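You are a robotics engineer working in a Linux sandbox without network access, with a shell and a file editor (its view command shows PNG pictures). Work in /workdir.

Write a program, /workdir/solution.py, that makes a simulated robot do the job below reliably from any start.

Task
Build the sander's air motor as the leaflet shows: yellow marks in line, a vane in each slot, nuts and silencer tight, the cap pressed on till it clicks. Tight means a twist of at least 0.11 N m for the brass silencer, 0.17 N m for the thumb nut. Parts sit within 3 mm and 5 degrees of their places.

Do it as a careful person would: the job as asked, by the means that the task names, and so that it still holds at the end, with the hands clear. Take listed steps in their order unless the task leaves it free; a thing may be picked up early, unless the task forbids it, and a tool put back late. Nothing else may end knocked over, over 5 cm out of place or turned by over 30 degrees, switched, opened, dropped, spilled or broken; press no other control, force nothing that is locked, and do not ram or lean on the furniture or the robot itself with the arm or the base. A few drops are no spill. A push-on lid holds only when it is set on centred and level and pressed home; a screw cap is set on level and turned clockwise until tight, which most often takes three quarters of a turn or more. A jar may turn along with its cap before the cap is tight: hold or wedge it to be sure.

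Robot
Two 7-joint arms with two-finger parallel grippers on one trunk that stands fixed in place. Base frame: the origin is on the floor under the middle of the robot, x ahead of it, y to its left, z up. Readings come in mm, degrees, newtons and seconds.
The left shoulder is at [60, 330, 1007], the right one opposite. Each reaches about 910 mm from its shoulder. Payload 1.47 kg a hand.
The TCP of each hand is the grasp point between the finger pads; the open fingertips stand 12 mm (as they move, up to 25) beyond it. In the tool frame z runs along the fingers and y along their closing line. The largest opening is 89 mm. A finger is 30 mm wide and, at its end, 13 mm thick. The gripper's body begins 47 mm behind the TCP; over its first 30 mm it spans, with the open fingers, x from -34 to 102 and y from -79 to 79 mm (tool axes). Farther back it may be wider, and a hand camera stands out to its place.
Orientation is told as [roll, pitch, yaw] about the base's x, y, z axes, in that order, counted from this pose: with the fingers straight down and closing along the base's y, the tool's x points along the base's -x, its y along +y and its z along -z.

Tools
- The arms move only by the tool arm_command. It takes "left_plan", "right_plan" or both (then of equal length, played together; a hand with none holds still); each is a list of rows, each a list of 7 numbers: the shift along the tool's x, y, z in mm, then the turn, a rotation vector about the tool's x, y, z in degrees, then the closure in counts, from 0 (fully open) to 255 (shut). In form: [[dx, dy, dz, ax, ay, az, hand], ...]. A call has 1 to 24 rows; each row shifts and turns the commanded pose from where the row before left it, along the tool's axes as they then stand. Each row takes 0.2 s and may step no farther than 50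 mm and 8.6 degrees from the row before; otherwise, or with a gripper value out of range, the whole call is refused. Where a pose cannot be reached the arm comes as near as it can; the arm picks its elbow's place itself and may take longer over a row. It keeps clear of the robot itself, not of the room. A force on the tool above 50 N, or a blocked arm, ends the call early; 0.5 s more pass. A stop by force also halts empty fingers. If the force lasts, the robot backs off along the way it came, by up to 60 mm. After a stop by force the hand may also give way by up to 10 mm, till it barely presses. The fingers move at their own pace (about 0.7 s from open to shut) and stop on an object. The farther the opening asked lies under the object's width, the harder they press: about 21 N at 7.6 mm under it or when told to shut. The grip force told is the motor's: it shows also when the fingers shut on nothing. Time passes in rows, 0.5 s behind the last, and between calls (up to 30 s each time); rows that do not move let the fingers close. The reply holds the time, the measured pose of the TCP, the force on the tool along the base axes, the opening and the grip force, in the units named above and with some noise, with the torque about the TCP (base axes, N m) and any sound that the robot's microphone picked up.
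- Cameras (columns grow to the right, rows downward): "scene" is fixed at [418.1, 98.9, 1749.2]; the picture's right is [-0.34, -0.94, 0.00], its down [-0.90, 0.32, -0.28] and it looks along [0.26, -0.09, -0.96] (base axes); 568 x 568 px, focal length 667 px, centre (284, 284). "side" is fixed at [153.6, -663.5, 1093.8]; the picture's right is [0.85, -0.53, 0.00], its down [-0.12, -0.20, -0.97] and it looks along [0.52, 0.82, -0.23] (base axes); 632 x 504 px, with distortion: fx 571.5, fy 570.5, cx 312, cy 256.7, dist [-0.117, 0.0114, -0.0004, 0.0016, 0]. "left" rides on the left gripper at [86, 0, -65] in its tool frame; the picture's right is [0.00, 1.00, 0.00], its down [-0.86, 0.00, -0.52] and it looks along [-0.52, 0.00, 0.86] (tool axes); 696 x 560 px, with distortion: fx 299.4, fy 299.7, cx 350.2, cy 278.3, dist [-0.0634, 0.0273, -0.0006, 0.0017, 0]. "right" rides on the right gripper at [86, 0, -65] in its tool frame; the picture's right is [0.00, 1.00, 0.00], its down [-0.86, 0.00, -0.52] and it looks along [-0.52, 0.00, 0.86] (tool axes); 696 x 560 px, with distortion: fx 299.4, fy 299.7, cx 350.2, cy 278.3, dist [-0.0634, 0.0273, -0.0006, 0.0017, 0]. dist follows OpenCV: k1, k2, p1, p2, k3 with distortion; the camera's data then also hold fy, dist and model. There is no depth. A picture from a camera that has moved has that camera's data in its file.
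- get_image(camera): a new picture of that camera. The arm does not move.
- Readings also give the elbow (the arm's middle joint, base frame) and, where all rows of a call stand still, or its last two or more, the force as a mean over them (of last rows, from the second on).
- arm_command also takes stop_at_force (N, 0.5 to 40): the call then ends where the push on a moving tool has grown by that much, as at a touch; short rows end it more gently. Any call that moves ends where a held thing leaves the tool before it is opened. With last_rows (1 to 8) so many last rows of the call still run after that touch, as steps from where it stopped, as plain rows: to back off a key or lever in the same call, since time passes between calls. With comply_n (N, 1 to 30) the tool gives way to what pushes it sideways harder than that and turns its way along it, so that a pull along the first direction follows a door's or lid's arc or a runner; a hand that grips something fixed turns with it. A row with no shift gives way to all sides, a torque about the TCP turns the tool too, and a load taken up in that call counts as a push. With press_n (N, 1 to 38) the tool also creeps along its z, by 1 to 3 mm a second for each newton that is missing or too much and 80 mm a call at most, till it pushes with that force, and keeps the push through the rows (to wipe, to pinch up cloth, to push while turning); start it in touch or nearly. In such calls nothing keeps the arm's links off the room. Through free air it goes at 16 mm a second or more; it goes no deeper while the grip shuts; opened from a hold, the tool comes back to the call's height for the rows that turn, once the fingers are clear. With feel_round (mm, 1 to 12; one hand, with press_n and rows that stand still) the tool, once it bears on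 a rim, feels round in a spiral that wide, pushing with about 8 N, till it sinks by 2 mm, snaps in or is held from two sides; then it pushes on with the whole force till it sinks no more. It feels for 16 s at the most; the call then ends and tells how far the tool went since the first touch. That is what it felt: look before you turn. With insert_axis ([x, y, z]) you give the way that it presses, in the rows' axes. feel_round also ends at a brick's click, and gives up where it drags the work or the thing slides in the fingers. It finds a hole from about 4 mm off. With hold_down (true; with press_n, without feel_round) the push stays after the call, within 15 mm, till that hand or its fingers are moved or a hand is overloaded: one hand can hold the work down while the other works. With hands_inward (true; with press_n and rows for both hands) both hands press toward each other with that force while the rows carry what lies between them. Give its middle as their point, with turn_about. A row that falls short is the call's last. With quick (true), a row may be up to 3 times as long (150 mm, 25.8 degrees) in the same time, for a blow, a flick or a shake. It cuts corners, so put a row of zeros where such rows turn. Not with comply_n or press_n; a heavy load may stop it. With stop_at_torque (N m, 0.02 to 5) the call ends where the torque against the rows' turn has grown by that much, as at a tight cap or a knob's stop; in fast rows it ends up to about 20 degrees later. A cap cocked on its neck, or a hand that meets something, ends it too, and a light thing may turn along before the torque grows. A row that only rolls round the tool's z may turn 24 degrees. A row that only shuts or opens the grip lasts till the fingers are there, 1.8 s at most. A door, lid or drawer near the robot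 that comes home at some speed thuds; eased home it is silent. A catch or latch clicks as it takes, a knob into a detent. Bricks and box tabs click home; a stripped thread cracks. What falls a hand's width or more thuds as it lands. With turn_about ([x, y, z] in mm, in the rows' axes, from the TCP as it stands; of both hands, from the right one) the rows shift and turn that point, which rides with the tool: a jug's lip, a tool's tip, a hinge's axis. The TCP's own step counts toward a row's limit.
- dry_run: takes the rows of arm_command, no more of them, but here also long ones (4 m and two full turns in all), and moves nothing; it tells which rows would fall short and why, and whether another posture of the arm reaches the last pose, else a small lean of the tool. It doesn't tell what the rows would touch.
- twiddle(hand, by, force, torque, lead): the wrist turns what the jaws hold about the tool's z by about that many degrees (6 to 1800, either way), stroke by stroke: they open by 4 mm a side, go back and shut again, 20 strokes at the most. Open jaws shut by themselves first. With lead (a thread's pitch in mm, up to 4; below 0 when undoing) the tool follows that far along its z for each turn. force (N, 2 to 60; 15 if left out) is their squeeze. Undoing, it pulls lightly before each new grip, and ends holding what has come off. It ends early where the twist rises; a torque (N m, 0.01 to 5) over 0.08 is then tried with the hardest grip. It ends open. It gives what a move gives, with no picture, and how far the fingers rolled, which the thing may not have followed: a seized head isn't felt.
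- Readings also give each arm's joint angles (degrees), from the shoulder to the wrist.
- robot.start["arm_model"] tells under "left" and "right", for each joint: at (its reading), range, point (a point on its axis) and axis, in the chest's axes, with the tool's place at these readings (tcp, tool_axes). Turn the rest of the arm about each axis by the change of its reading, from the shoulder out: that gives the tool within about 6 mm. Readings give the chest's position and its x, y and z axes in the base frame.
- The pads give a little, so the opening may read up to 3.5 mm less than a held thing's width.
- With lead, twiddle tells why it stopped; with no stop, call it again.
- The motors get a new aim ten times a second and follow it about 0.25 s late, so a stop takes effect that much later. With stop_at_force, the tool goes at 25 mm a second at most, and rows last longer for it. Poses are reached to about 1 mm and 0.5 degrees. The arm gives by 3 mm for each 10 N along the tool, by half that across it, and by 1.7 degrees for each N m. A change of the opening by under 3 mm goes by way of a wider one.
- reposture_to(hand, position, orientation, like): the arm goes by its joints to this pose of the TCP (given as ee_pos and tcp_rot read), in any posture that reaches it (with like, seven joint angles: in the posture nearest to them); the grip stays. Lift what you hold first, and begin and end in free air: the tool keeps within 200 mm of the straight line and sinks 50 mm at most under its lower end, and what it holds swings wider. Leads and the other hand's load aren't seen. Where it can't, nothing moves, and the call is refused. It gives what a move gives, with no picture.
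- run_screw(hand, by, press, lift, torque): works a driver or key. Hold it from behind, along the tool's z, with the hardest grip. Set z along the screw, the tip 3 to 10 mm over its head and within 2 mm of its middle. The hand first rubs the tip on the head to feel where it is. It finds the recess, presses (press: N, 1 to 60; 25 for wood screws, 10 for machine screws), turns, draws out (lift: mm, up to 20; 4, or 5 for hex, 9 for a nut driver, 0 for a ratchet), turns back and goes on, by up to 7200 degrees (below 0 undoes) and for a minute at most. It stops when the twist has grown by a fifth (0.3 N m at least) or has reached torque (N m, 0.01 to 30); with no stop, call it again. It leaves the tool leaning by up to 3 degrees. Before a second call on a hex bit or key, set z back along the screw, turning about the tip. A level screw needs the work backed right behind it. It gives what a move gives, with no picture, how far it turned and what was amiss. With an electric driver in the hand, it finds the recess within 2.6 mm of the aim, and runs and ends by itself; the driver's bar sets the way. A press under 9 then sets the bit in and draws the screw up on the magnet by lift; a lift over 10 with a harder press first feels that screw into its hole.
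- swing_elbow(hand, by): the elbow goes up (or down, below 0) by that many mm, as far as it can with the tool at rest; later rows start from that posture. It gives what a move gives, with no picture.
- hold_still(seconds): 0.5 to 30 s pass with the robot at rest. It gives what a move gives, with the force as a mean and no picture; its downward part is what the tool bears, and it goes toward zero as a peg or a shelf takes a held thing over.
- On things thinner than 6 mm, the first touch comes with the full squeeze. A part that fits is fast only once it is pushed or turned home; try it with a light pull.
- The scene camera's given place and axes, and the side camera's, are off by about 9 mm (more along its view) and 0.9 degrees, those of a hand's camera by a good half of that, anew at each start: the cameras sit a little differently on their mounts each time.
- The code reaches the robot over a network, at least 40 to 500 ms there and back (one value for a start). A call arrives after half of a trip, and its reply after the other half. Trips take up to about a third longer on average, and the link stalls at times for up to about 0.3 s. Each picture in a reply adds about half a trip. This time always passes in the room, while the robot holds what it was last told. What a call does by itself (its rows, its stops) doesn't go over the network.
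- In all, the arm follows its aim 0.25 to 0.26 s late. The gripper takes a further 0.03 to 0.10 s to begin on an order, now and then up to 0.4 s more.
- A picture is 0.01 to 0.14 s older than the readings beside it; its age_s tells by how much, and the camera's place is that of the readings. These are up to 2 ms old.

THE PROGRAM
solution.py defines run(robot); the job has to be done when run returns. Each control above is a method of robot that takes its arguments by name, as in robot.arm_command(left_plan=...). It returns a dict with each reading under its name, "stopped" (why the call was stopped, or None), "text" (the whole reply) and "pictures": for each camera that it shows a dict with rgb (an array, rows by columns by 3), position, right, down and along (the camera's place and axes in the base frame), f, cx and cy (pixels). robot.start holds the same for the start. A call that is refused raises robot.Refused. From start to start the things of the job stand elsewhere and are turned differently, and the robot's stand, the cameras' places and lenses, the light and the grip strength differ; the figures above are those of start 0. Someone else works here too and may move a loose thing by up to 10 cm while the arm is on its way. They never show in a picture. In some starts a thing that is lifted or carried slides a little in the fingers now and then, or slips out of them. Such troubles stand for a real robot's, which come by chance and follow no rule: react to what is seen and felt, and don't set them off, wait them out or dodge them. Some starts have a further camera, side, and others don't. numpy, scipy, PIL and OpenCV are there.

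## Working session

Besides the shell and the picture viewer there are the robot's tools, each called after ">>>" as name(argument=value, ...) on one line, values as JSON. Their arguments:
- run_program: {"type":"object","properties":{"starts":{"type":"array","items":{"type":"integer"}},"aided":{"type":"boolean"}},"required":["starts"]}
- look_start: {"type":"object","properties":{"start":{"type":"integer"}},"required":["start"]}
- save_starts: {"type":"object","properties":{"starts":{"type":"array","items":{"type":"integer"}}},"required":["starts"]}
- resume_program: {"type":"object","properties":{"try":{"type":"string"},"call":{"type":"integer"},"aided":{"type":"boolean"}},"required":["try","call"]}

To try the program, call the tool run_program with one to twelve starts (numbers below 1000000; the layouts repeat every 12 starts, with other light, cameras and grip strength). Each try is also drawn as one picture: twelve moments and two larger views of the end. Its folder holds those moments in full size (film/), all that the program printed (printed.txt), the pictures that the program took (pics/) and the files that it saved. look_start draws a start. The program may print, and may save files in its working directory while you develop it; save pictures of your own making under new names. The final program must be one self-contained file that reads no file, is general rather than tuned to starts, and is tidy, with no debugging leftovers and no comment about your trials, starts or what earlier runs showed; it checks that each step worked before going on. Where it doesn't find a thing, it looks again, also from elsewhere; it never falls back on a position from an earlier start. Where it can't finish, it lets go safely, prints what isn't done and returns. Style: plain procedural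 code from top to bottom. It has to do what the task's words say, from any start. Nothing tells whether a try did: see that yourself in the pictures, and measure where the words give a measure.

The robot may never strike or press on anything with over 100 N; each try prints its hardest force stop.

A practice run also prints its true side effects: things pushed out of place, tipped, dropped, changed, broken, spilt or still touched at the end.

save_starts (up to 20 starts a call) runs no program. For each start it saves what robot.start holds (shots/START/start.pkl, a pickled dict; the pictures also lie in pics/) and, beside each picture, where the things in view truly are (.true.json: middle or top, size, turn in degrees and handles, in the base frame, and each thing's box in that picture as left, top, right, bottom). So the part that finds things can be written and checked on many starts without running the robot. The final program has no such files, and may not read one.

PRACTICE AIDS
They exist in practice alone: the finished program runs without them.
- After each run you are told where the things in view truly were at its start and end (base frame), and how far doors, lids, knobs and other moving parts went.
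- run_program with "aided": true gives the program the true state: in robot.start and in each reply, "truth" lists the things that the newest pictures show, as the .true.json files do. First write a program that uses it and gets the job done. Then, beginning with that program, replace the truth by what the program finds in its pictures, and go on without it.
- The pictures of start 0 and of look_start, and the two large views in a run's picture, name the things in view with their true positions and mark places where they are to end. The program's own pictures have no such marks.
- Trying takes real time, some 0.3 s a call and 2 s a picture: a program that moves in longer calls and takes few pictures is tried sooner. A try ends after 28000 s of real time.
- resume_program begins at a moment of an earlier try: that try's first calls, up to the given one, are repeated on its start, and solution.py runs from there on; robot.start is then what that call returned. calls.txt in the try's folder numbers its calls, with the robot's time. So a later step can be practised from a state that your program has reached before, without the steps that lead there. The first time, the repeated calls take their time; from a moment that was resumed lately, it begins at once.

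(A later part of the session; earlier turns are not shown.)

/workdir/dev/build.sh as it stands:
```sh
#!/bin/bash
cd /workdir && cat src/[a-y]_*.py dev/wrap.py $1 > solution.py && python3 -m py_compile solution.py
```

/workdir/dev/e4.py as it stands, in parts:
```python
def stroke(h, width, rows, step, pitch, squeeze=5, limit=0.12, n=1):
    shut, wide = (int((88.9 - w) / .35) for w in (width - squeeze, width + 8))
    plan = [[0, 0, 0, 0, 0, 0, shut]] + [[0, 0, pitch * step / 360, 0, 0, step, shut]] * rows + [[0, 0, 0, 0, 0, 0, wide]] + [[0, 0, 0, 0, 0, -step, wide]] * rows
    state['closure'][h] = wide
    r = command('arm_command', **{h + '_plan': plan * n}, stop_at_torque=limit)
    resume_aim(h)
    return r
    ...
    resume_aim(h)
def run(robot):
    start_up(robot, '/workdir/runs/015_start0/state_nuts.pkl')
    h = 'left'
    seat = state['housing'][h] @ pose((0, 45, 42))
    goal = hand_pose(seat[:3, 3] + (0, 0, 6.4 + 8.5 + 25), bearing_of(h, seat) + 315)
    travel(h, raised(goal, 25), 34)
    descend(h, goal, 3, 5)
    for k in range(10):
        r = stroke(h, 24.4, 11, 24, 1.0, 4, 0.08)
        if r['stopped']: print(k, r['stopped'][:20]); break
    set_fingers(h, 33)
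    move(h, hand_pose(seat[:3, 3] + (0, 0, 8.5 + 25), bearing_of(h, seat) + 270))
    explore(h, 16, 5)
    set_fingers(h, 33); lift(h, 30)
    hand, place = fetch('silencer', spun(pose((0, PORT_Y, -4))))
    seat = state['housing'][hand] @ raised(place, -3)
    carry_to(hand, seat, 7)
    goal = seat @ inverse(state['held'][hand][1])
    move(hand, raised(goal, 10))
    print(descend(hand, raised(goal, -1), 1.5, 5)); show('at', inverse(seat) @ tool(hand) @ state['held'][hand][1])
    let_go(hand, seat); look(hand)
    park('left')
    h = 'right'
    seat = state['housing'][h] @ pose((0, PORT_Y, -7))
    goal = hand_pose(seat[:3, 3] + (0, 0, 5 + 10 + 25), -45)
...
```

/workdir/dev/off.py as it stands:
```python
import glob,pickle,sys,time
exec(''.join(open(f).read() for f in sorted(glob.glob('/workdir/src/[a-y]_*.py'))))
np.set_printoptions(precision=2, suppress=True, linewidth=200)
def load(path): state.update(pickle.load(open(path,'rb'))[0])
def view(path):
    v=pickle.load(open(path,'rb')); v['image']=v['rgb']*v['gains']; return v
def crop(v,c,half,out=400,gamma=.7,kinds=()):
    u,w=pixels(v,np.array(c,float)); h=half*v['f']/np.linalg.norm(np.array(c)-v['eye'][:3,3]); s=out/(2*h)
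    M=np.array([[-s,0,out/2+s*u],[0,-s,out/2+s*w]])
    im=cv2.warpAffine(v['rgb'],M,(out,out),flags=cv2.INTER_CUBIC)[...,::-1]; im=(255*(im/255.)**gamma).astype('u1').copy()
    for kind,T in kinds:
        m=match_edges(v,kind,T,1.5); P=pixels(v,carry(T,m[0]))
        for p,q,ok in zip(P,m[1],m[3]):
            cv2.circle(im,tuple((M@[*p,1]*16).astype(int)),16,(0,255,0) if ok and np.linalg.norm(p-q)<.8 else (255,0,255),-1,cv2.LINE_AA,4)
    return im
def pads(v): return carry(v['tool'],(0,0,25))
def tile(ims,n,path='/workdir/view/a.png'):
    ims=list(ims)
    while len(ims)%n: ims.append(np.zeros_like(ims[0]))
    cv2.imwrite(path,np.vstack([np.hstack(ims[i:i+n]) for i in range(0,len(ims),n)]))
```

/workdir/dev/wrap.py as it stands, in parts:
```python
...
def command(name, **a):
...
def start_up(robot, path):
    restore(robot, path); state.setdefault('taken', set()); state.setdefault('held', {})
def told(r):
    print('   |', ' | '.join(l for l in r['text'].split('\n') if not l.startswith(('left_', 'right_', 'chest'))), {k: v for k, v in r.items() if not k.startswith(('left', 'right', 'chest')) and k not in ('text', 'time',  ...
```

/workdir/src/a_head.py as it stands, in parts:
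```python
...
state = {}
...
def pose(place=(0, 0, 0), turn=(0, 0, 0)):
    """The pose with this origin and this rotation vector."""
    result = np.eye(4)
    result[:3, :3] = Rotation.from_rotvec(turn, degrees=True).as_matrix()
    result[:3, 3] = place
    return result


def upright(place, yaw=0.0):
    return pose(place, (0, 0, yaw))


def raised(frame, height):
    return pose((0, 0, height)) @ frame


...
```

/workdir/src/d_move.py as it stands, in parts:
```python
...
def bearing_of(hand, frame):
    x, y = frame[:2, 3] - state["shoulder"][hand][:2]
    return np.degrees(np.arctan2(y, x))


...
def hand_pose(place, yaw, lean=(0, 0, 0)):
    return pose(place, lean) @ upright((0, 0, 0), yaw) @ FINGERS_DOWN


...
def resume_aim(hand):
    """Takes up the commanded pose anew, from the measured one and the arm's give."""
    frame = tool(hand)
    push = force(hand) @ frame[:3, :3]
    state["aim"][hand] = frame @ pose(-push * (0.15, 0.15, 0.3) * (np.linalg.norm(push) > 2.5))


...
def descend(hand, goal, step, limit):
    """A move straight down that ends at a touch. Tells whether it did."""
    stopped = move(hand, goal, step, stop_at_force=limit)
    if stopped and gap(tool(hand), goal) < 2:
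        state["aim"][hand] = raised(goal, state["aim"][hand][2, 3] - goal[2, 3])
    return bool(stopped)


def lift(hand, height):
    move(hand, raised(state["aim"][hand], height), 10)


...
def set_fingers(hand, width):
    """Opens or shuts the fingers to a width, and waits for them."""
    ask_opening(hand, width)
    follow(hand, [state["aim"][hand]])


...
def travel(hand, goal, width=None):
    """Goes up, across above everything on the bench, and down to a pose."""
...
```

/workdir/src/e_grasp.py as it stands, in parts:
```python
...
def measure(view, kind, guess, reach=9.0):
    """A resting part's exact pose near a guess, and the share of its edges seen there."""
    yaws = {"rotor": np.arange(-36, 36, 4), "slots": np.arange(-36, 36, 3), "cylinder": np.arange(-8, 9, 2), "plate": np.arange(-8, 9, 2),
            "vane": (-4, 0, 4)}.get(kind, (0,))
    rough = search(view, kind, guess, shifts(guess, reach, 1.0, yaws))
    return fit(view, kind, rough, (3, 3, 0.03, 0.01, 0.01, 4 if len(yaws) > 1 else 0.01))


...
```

>>> resume_program(try="015_start0", call=166)

```text
start 0: the program ran to its end; ended at 464 s after 86 calls; force stops 0; side effects: none; picture: runs/017_start0/film.png
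truly, at the start (base frame, mm): ball bearing middle [556.0, 184.0, 745.0], turned -111.0 degrees; ball bearing middle [570.0, 269.0, 745.0], turned -127.0 degrees; slotted rotor middle [847.0, 190.0, 784.0], turned -95.0 degrees; motor cylinder middle [684.0, 273.0, 756.0], turned -123.0 degrees; rotor vane middle [545.0, -54.0, 764.0], turned 12.0 degrees; rotor vane middle [553.0, -91.0, 764.0], turned 12.0 degrees; rotor vane middle [561.0, -128.0, 764.0], turned 12.0 degrees; rotor vane middle [569.0, -165.0, 764.0], turned 12.0 degrees; rotor vane middle [577.0, -203.0, 764.0], turned 12.0 degrees; end plate middle [675.0, -140.0, 748.0], turned -101.0 degrees; thumb nut middle [824.0, -53.0, 749.0], turned -101.0 degrees; thumb nut middle [780.0, -192.0, 749.0], turned -123.0 degrees; dust cap middle [724.0, -268.0, 747.0], turned -59.0 degrees; brass silencer middle [842.0, 131.0, 786.0], turned -95.0 degrees; vane block middle [561.0, -128.0, 750.0], turned -78.0 degrees
truly, at the end (base frame, mm): ball bearing middle [680.0, 60.0, 820.0], turned -139.0 degrees; slotted rotor middle [680.0, 60.0, 790.0], turned -144.0 degrees; motor cylinder middle [680.0, 60.0, 794.0], turned -90.0 degrees; rotor vane middle [545.0, -54.0, 764.0], turned 12.0 degrees; rotor vane middle [553.0, -91.0, 764.0], turned 12.0 degrees; rotor vane middle [561.0, -128.0, 764.0], turned 12.0 degrees; rotor vane middle [569.0, -165.0, 764.0], turned 12.0 degrees; rotor vane middle [577.0, -203.0, 764.0], turned 12.0 degrees; end plate middle [680.0, 60.0, 818.0], turned -90.0 degrees; thumb nut middle [680.0, 105.0, 829.0], turned -113.0 degrees; thumb nut middle [680.0, 15.0, 835.0], turned -108.0 degrees; dust cap middle [724.0, -268.0, 747.0], turned -59.0 degrees; brass silencer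 middle [680.0, -34.0, 792.0], turned 102.0 degrees; vane block middle [561.0, -128.0, 750.0], turned -78.0 degrees; rotor block middle [844.0, 164.0, 756.0], turned -94.0 degrees; leaflet middle [1022.0, 69.0, 873.0], turned -91.0 degrees
0 -119.5 [-0.1, -0.16, 0.06] [5.5, -1.3, -0.2] 24.2 20.9 
   15 -124.5 [-0.06, -0.07, 0.12] [2.8, -1.1, 0.7] 24.2 20.8 
   20 -129.2 [-0.09, -0.16, 0.1] [6.0, -2.2, -0.7] 24.2 21.2 
   25 -134.6 [-0.08, -0.17, 0.1] [5.8, -3.6, 0.4] 24.7 21.4 
   30 -139.7 [0.0, -0.07, 0.06] [3.7, -3.0, 0.4] 24.7 20.6 
   35 -144.9 [-0.13, -0.13, 0.05] [1.8, -1.3, 0.3] 24.7 20.8 
   40 -149.8 [0.01, -0.04, 0.02] [2.2, -2.2, 0.3] 24.7 21.3 
   45 -154.8 [0.0, -0.04, 0.02] [2.7, -3.7, -0.7] 23.9 20.6 
   50 -159.6 [-0.02, -0.05, 0.15] [2.6, -2.5, 0.1] 23.9 20.8 
   55 -164.5 [-0.06, -0.04, 0.13] [3.0, -2.6, -0.8] 24.5 20.7 
   60 -169.4 [0.07, 0.01, 0.08] [1.6, -1.9, 1.2] 24.5 20.6 
   65 -174.5 [-0.16, -0.08, 0.06] [3.0, -3.2, -0.8] 24.5 21.1 
   70 -179.9 [-0.07, -0.02, 0.05] [1.9, -3.1, -0.3] 24.5 21.0 
   75 175.4 [0.03, -0.02, -0.04] [1.7, -3.3, -0.2] 24.2 20.9 
   80 170.5 [0.02, -0.06, 0.11] [0.2, -2.9, 0.5] 24.2 20.6 
  plan silencer {'left': np.float64(31.0), 'right': inf} 30.0
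  silencer seen 0.72 [839.91 129.99 765.  ] [ 0.   0.  -2.4]
  plan silencer {'left': np.float64(30.9)} 30.0
  in hand 0.60 w 23.8 [ 0.78 -0.34  0.7 ] [-0.2  1.   0.3]
True
at [-0.71 -0.05  5.9 ] [ 0.1  0.1 -0.3]
SAVED sil call 215 sim 385.2 real 236
0 [ 0.3  1.1 -0. ] 
1 [ 0.   2.2 -1.2] 
2 [ 0.4  1.9 -1.3] 
3 [ 0.6  1.1 -3.1] 
4 [ 0.6  1.6 -3.3] 
5 [ 0.5  2.3 -4.1] 
6 [ 0.4  1.8 -5.1] 
7 [-0.1  1.3 -5.9] 
7 stopped in row 15 (r
   5 -49.6 [0.04, -0.01, 0.2] [0.2, 0.1, -0.6] 21.9 20.8 
   10 -54.6 [0.01, 0.02, 0.18] [-1.7, -0.5, -0.5] 22.3 20.9 
   15 -59.2 [-0.01, -0.04, 0.27] [0.1, 0.0, 0.3] 22.8 20.5 
   20 -64.5 [0.0, 0.03, 0.27] [-0.4, -0.9, -0.7] 23.3 20.8 
   25 -69.7 [0.01, 0.01, 0.18] [-0.2, 0.1, -0.2] 23.3 20.4 
   30 -74.4 [0.04, -0.02, 0.18] [0.8, 0.9, -0.8] 23.9 21.1 
   35 -79.9 [0.04, -0.04, 0.05] [0.1, -0.1, -2.2] 23.9 21.1 
   40 -84.9 [-0.02, 0.02, 0.06] [-0.9, -0.6, -0.1] 23.7 21.3 
   45 -89.7 [0.03, 0.0, 0.05] [0.4, 0.4, 0.3] 23.7 20.9 
   50 -94.9 [0.03, 0.02, -0.01] [0.4, -0.3, -0.8] 22.8 21.4 
   55 -99.8 [-0.03, 0.05, 0.1] [-2.3, -0.5, 0.3] 22.2 21.1 
   60 -104.3 [-0.03, 0.03, 0.32] [-0.3, -0.6, -0.3] 22.7 20.9 
   65 -109.2 [0.03, 0.03, 0.23] [0.3, 0.4, 0.0] 23.3 20.6 
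   70 -114.5 [0.0, -0.04, 0.17] [-0.2, 1.1, 1.7] 23.6 21.1 
   75 -119.6 [0.01, 0.03, 0.21] [0.6, 0.4, 1.3] 24.1 21.2 
   80 -124.7 [-0.03, 0.06, 0.06] [-0.3, -0.6, 0.9] 24.1 21.0 
   85 -129.9 [0.01, -0.01, 0.06] [0.7, -0.7, -0.3] 23.6 20.9 
   90 -134.7 [0.0, 0.04, 0.04] [0.4, -0.6, 0.2] 23.6 21.2
```

```bash
cd /workdir
python3 - <<'E'
s=open('/workdir/dev/e4.py').read()
s=s[:s.index('def run(')]+'''def run(robot):
    start_up(robot, '/workdir/runs/015_start0/state_nuts.pkl')
    h = 'left'
    for y, tests in ((45, [(40, .26), (40, .26)]), (-45, [(30, .26), (60, .26), (60, .4), (60, .6), (60, .9), (60, 1.5)])):
        seat = state['housing'][h] @ pose((0, y, 42))
        goal = hand_pose(seat[:3, 3] + (0, 0, 6.4 + 8.5 + 25), bearing_of(h, seat) + 315)
        travel(h, raised(goal, 25), 34)
        descend(h, goal, 3, 5)
        for k in range(10):
            r = stroke(h, 24.4, 11, 24, 1.0, 8, 0.08)
            if r['stopped']: print(k, r['stopped'][:20]); break
        set_fingers(h, 33)
        travel(h, hand_pose(seat[:3, 3] + (0, 0, 8.5 + 25), bearing_of(h, seat) + 270))
        for f, t in tests:
            r = command('twiddle', hand=h, by=90, lead=1.0, torque=t, force=f); print(f, t); told(r); resume_aim(h)
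        lift(h, 30)
'''
open('/workdir/dev/e4.py','w').write(s)
E
dev/build.sh dev/e4.py
```

```text
(no output)
```

>>> resume_program(try="015_start0", call=166)

```text
start 0: the program ran to its end; ended at 512 s after 37 calls; force stops 0; side effects: none; picture: runs/018_start0/film.png
truly, at the start (base frame, mm): ball bearing middle [556.0, 184.0, 745.0], turned -111.0 degrees; ball bearing middle [570.0, 269.0, 745.0], turned -127.0 degrees; slotted rotor middle [847.0, 190.0, 784.0], turned -95.0 degrees; motor cylinder middle [684.0, 273.0, 756.0], turned -123.0 degrees; rotor vane middle [545.0, -54.0, 764.0], turned 12.0 degrees; rotor vane middle [553.0, -91.0, 764.0], turned 12.0 degrees; rotor vane middle [561.0, -128.0, 764.0], turned 12.0 degrees; rotor vane middle [569.0, -165.0, 764.0], turned 12.0 degrees; rotor vane middle [577.0, -203.0, 764.0], turned 12.0 degrees; end plate middle [675.0, -140.0, 748.0], turned -101.0 degrees; thumb nut middle [824.0, -53.0, 749.0], turned -101.0 degrees; thumb nut middle [780.0, -192.0, 749.0], turned -123.0 degrees; dust cap middle [724.0, -268.0, 747.0], turned -59.0 degrees; brass silencer middle [842.0, 131.0, 786.0], turned -95.0 degrees; vane block middle [561.0, -128.0, 750.0], turned -78.0 degrees
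truly, at the end (base frame, mm): ball bearing middle [680.0, 60.0, 820.0], turned -139.0 degrees; slotted rotor middle [680.0, 60.0, 790.0], turned -144.0 degrees; motor cylinder middle [680.0, 60.0, 794.0], turned -90.0 degrees; rotor vane middle [545.0, -54.0, 764.0], turned 12.0 degrees; rotor vane middle [553.0, -91.0, 764.0], turned 12.0 degrees; rotor vane middle [561.0, -128.0, 764.0], turned 12.0 degrees; rotor vane middle [569.0, -165.0, 764.0], turned 12.0 degrees; rotor vane middle [577.0, -203.0, 764.0], turned 12.0 degrees; end plate middle [680.0, 60.0, 818.0], turned -90.0 degrees; thumb nut middle [680.0, 105.0, 829.0], turned -113.0 degrees; thumb nut middle [680.0, 15.0, 829.0], turned -131.0 degrees; dust cap middle [724.0, -268.0, 747.0], turned -59.0 degrees; brass silencer middle [842.0, 130.0, 786.0], turned -94.0 degrees; vane block middle [561.0, -128.0, 750.0], turned -78.0 degrees; rotor block middle [844.0, 164.0, 756.0], turned -94.0 degrees; leaflet middle [1022.0, 69.0, 873.0], turned -91.0 degrees
8 stopped in row 9 (le
40 0.26
   | time: 345.0 | fingers rolled: 90.0 | strokes: 2 {'stopped': None, 'fingers rolled': 90.0, 'strokes': 2}
40 0.26
   | time: 353.1 | fingers rolled: 90.0 | strokes: 2 {'stopped': None, 'fingers rolled': 90.0, 'strokes': 2}
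8 stopped in row 8 (le
30 0.26
   | time: 434.8 | fingers rolled: 90.0 | strokes: 3 {'stopped': None, 'fingers rolled': 90.0, 'strokes': 3}
60 0.26
   | time: 443.5 | fingers rolled: 90.0 | strokes: 2 {'stopped': None, 'fingers rolled': 90.0, 'strokes': 2}
60 0.4
   | time: 451.9 | fingers rolled: 90.0 | strokes: 2 {'stopped': None, 'fingers rolled': 90.0, 'strokes': 2}
60 0.6
   | time: 474.4 | fingers rolled: 90.0 | strokes: 2 {'stopped': None, 'fingers rolled': 90.0, 'strokes': 2}
60 0.9
   | time: 488.8 | fingers rolled: 90.0 | strokes: 2 {'stopped': None, 'fingers rolled': 90.0, 'strokes': 2}
60 1.5
   | time: 511.2 | fingers rolled: 90.0 | strokes: 2 {'stopped': None, 'fingers rolled': 90.0, 'strokes': 2}
```

```bash
cd /workdir; python3 - <<'E'
s=open('/workdir/dev/e4.py').read()
s=s[:s.index('def run(')]+'''def run(robot):
    start_up(robot, '/workdir/runs/015_start0/state_nuts.pkl')
    h = 'left'
    for y in (45, -45):
        seat = state['housing'][h] @ pose((0, y, 42))
        goal = hand_pose(seat[:3, 3] + (0, 0, 6.4 + 8.5 + 25), bearing_of(h, seat) + 315)
        travel(h, raised(goal, 25), 34)
        descend(h, goal, 3, 5)
        for k in range(8 if y > 0 else 10):
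            r = stroke(h, 24.4, 11, 24, 1.0, 8, 0.08)
            if r['stopped']: print(k, r['stopped'][:20]); break
        set_fingers(h, 33)
        if y > 0:
            r = command('twiddle', hand=h, by=500, lead=1.0, torque=0.24); told(r); resume_aim(h); print(r['left_wrist_torque'], r['left_gripper_force'])
        for t in (0.15, 0.2, 0.25, 0.3, 0.35, 0.4, 0.5):
            set_fingers(h, 33)
            travel(h, hand_pose(seat[:3, 3] + (0, 0, 8.5 + 25), bearing_of(h, seat) + 270))
            set_fingers(h, 0)
            r = command('arm_command', left_plan=[[0, 0, 0, 0, 0, 3 if y > 0 else 8, 255]] * 10, stop_at_torque=t); resume_aim(h)
            print(t, (r['stopped'] or '')[:20], r['left_wrist_torque'], r['left_contact_force'], r.get('heard'))
            if not r['stopped']: break
        set_fingers(h, 33)
        lift(h, 30)
'''
open('/workdir/dev/e4.py','w').write(s)
E
dev/build.sh dev/e4.py; tail -12 runs/018_start0/trace.txt | cut -c1-230
```

```text
192 405.3 arm_com l 24 {'stop_at_torque': 0.08} [680.1, 15.2, 852.2] [-0.2, -0.2, -72.0] F [0.0, 0.5, 0.9] T [0.01, 0.01, -0.06] w 32.6 0.0 J7 131.2 
193 411.1 arm_com l 24 {'stop_at_torque': 0.08} [679.5, 14.1, 850.1] [-0.1, -0.1, -72.0] F [-0.3, 0.2, 0.5] T [0.0, 0.0, 0.0] w 33.2 0.1 J7 132.0 
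194 413.4 arm_com l 24 {'stop_at_torque': 0.08} [679.0, 14.9, 849.4] [-0.1, 0.2, 175.9] F [1.9, 1.5, 0.4] T [-0.08, 0.04, -0.04] w 23.8 19.6 J7 26.2 stopped in row 8 (left hand): the torque grew by the amount asked; the commanded 
195 414.4 arm_com l 1  [679.0, 14.9, 849.4] [-0.1, 0.1, 175.9] F [0.2, -0.5, 1.1] T [0.01, -0.05, -0.02] w 33.7 0.0 J7 26.2 
196 417.6 arm_com l 13  [678.9, 14.6, 853.1] [0.0, 0.1, -117.2] F [-0.1, -0.2, 1.2] T [0.0, 0.06, 0.01] w 33.7 0.0 J7 89.2 
197 434.8 twiddle l 0 {'hand': 'left', 'by': 90, 'lead': 1.0, 'torque': 0.26, 'force': 30} [679.9, 14.8, 853.3] [-0.1, 0.3, 179.6] F [0.0, 0.5, 0.3] T [0.01, 0.01, 0.03] w 37.9 0.0 J7 28.2  fingers rolled:90.0 strokes:3
198 443.5 twiddle l 0 {'hand': 'left', 'by': 90, 'lead': 1.0, 'torque': 0.26, 'force': 60} [679.9, 15.0, 853.4] [-0.2, 0.0, 89.4] F [0.3, -1.1, 0.2] T [0.02, -0.03, 0.01] w 37.9 0.0 J7 -57.1  fingers rolled:90.0 strokes:2
199 451.9 twiddle l 0 {'hand': 'left', 'by': 90, 'lead': 1.0, 'torque': 0.4, 'force': 60} [679.9, 15.1, 853.1] [-0.1, -0.1, -0.6] F [0.0, -0.4, -0.4] T [0.01, -0.01, -0.01] w 37.9 0.1 J7 -143.9  fingers rolled:90.0 strokes:2
200 474.4 twiddle l 0 {'hand': 'left', 'by': 90, 'lead': 1.0, 'torque': 0.6, 'force': 60} [680.1, 14.1, 853.2] [0.1, -0.1, 30.0] F [0.7, -0.6, -0.3] T [0.0, -0.01, -0.02] w 37.9 0.1 J7 -115.0  fingers rolled:90.0 strokes:2
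201 488.8 twiddle l 0 {'hand': 'left', 'by': 90, 'lead': 1.0, 'torque': 0.9, 'force': 60} [680.1, 15.2, 853.1] [0.0, 0.0, 0.1] F [0.0, -0.2, 0.7] T [0.01, 0.0, 0.0] w 37.9 0.0 J7 -143.7  fingers rolled:90.0 strokes:2
202 511.2 twiddle l 0 {'hand': 'left', 'by': 90, 'lead': 1.0, 'torque': 1.5, 'force': 60} [680.3, 15.2, 853.3] [0.0, -0.1, 30.9] F [0.3, 0.3, -0.7] T [0.0, 0.0, 0.01] w 37.7 0.1 J7 -114.5  fingers rolled:90.0 strokes:2
203 512.4 arm_com l 3  [679.1, 14.1, 882.9] [0.0, -0.1, 30.9] F [0.2, 0.0, 0.0] T [0.01, 0.0, 0.01] w 32.7 0.1 J7 -114.9 
```

>>> resume_program(try="015_start0", call=166)

```text
start 0: the program ran to its end; ended at 461 s after 52 calls; force stops 0; side effects: none; picture: runs/019_start0/film.png
truly, at the start (base frame, mm): ball bearing middle [556.0, 184.0, 745.0], turned -111.0 degrees; ball bearing middle [570.0, 269.0, 745.0], turned -127.0 degrees; slotted rotor middle [847.0, 190.0, 784.0], turned -95.0 degrees; motor cylinder middle [684.0, 273.0, 756.0], turned -123.0 degrees; rotor vane middle [545.0, -54.0, 764.0], turned 12.0 degrees; rotor vane middle [553.0, -91.0, 764.0], turned 12.0 degrees; rotor vane middle [561.0, -128.0, 764.0], turned 12.0 degrees; rotor vane middle [569.0, -165.0, 764.0], turned 12.0 degrees; rotor vane middle [577.0, -203.0, 764.0], turned 12.0 degrees; end plate middle [675.0, -140.0, 748.0], turned -101.0 degrees; thumb nut middle [824.0, -53.0, 749.0], turned -101.0 degrees; thumb nut middle [780.0, -192.0, 749.0], turned -123.0 degrees; dust cap middle [724.0, -268.0, 747.0], turned -59.0 degrees; brass silencer middle [842.0, 131.0, 786.0], turned -95.0 degrees; vane block middle [561.0, -128.0, 750.0], turned -78.0 degrees
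truly, at the end (base frame, mm): ball bearing middle [680.0, 60.0, 820.0], turned -139.0 degrees; slotted rotor middle [680.0, 60.0, 790.0], turned -144.0 degrees; motor cylinder middle [680.0, 60.0, 794.0], turned -90.0 degrees; rotor vane middle [545.0, -54.0, 764.0], turned 12.0 degrees; rotor vane middle [553.0, -91.0, 764.0], turned 12.0 degrees; rotor vane middle [561.0, -128.0, 764.0], turned 12.0 degrees; rotor vane middle [569.0, -165.0, 764.0], turned 12.0 degrees; rotor vane middle [577.0, -203.0, 764.0], turned 12.0 degrees; end plate middle [680.0, 60.0, 818.0], turned -90.0 degrees; thumb nut middle [680.0, 105.0, 829.0], turned -113.0 degrees; thumb nut middle [680.0, 15.0, 829.0], turned -127.0 degrees; dust cap middle [724.0, -268.0, 747.0], turned -59.0 degrees; brass silencer middle [842.0, 130.0, 786.0], turned -94.0 degrees; vane block middle [561.0, -128.0, 750.0], turned -78.0 degrees; rotor block middle [844.0, 164.0, 756.0], turned -94.0 degrees; leaflet middle [1022.0, 69.0, 873.0], turned -91.0 degrees
   | time: 356.2 | fingers rolled: 183.0 | strokes: 4 | stopped: the twist at the wrist rose to the torque asked for {'stopped': 'the twist at the wrist rose to the torque asked for', 'fingers rolled': 183.0, 'strokes': 4}
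[0.01, 0.0, 0.02] 0.0
0.15 stopped in row 8 (le [0.04, 0.02, -0.1] [-0.1, 0.0, 0.2] None
0.2 stopped in row 8 (le [-0.05, 0.02, -0.05] [0.1, -1.1, 0.5] None
0.25  [-0.03, 0.04, 0.1] [1.1, -1.6, 0.3] None
8 stopped in row 6 (le
0.15 stopped in row 10 (l [-0.03, -0.04, -0.1] [-0.4, 0.8, 0.5] None
0.2 stopped in row 4 (le [0.02, 0.02, -0.07] [0.5, 0.3, -0.6] None
0.25  [0.04, 0.0, 0.02] [0.3, 2.3, 0.4] None
```

```bash
cd /workdir
export OMP_NUM_THREADS=1; cat > /tmp/a.py <<'E'
exec(open('/workdir/dev/off.py').read())
R='/workdir/runs/'
load(R+'016_start0/state_silon.pkl')
import os
for r in ('013','015','016'): print(r,[os.path.basename(f)[1:5] for f in sorted(glob.glob(R+r+'_start0/v0*.pkl'))])
cases=[('013',185,'plate',upright((677.75,-137.1,740),-10.8)),('008',79,'cylinder',upright((680.75,270.75,740),-33.75)),('007',56,'rotor',upright((843.3,192.3,750),0))]
ims=[]
for r,n,k,T in cases:
    v=view(R+f'{r}_start0/v{n:04d}.pkl'); P,s=measure(v,k,T); print(k,s,[round(measure(v,k,pose((dx,dy,0))@T)[1],2) for dx,dy in ((25,0),(-25,0),(0,25),(0,-25),(50,40),(-40,-60),(18,18))])
    ims.append(crop(v,P[:3,3]+(0,0,15 if k!='rotor' else 40),62 if k!='rotor' else 40,out=450,kinds=[(k,P)]))
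tile(ims[:2],2)
E
python3 /tmp/a.py
```

```text
013 ['0133', '0139', '0146', '0152', '0159', '0165', '0172', '0178', '0185', '0191', '0198']
015 ['0109', '0115', '0122', '0128', '0138', '0141', '0147', '0153', '0159', '0166', '0169', '0171', '0173', '0175', '0177']
016 ['0182', '0199', '0202', '0209', '0214', '0225', '0227', '0233', '0238']
plate 0.5121951219512195 [np.float64(0.17), np.float64(0.32), np.float64(0.28), np.float64(0.13), np.float64(0.2), np.float64(0.16), np.float64(0.25)]
cylinder 0.6415094339622641 [np.float64(0.11), np.float64(0.14), np.float64(0.12), np.float64(0.21), np.float64(0.08), np.float64(0.06), np.float64(0.19)]
rotor 0.7708333333333334 [np.float64(0.25), np.float64(0.28), np.float64(0.33), np.float64(0.28), np.float64(0.21), 0.0, np.float64(0.35)]
```

View /workdir/view/a.png

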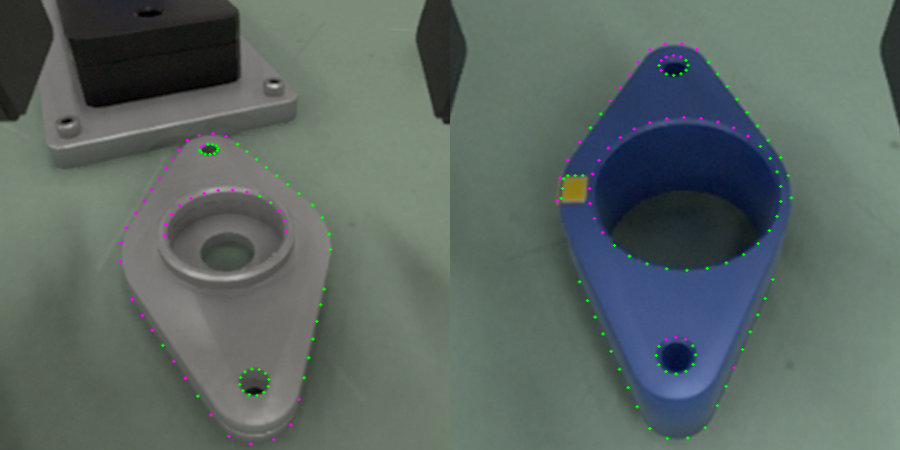

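```bash
cd /workdir && ls && wc -l src/*.py dev/*.py && ls runs
```

```text
__pycache__
dev
pics
runs
shots
solution.py
src
start0
view
   81 src/a_head.py
  161 src/b_spot.py
  228 src/c_fit.py
  249 src/d_move.py
  154 src/e_grasp.py
  113 src/f_handle.py
   24 src/g_steps.py
    7 dev/e1.py
   63 dev/e2.py
   39 dev/e3.py
   36 dev/e4.py
   93 dev/fit0.py
   51 dev/lib0.py
   11 dev/mont.py
   20 dev/off.py
   16 dev/ortho.py
    4 dev/t1.py
   31 dev/t2.py
   32 dev/t3.py
   48 dev/t4.py
   20 dev/t5.py
   20 dev/t6.py
   18 dev/vis.py
   30 dev/wrap.py
 1549 total
002_start3
003_start0
004_start0
005_start0
006_start0
007_start0
008_start0
009_start0
010_start0
011_start0
012_start0
013_start0
014_start0
015_start0
016_start0
017_start0
018_start0
019_start0
```

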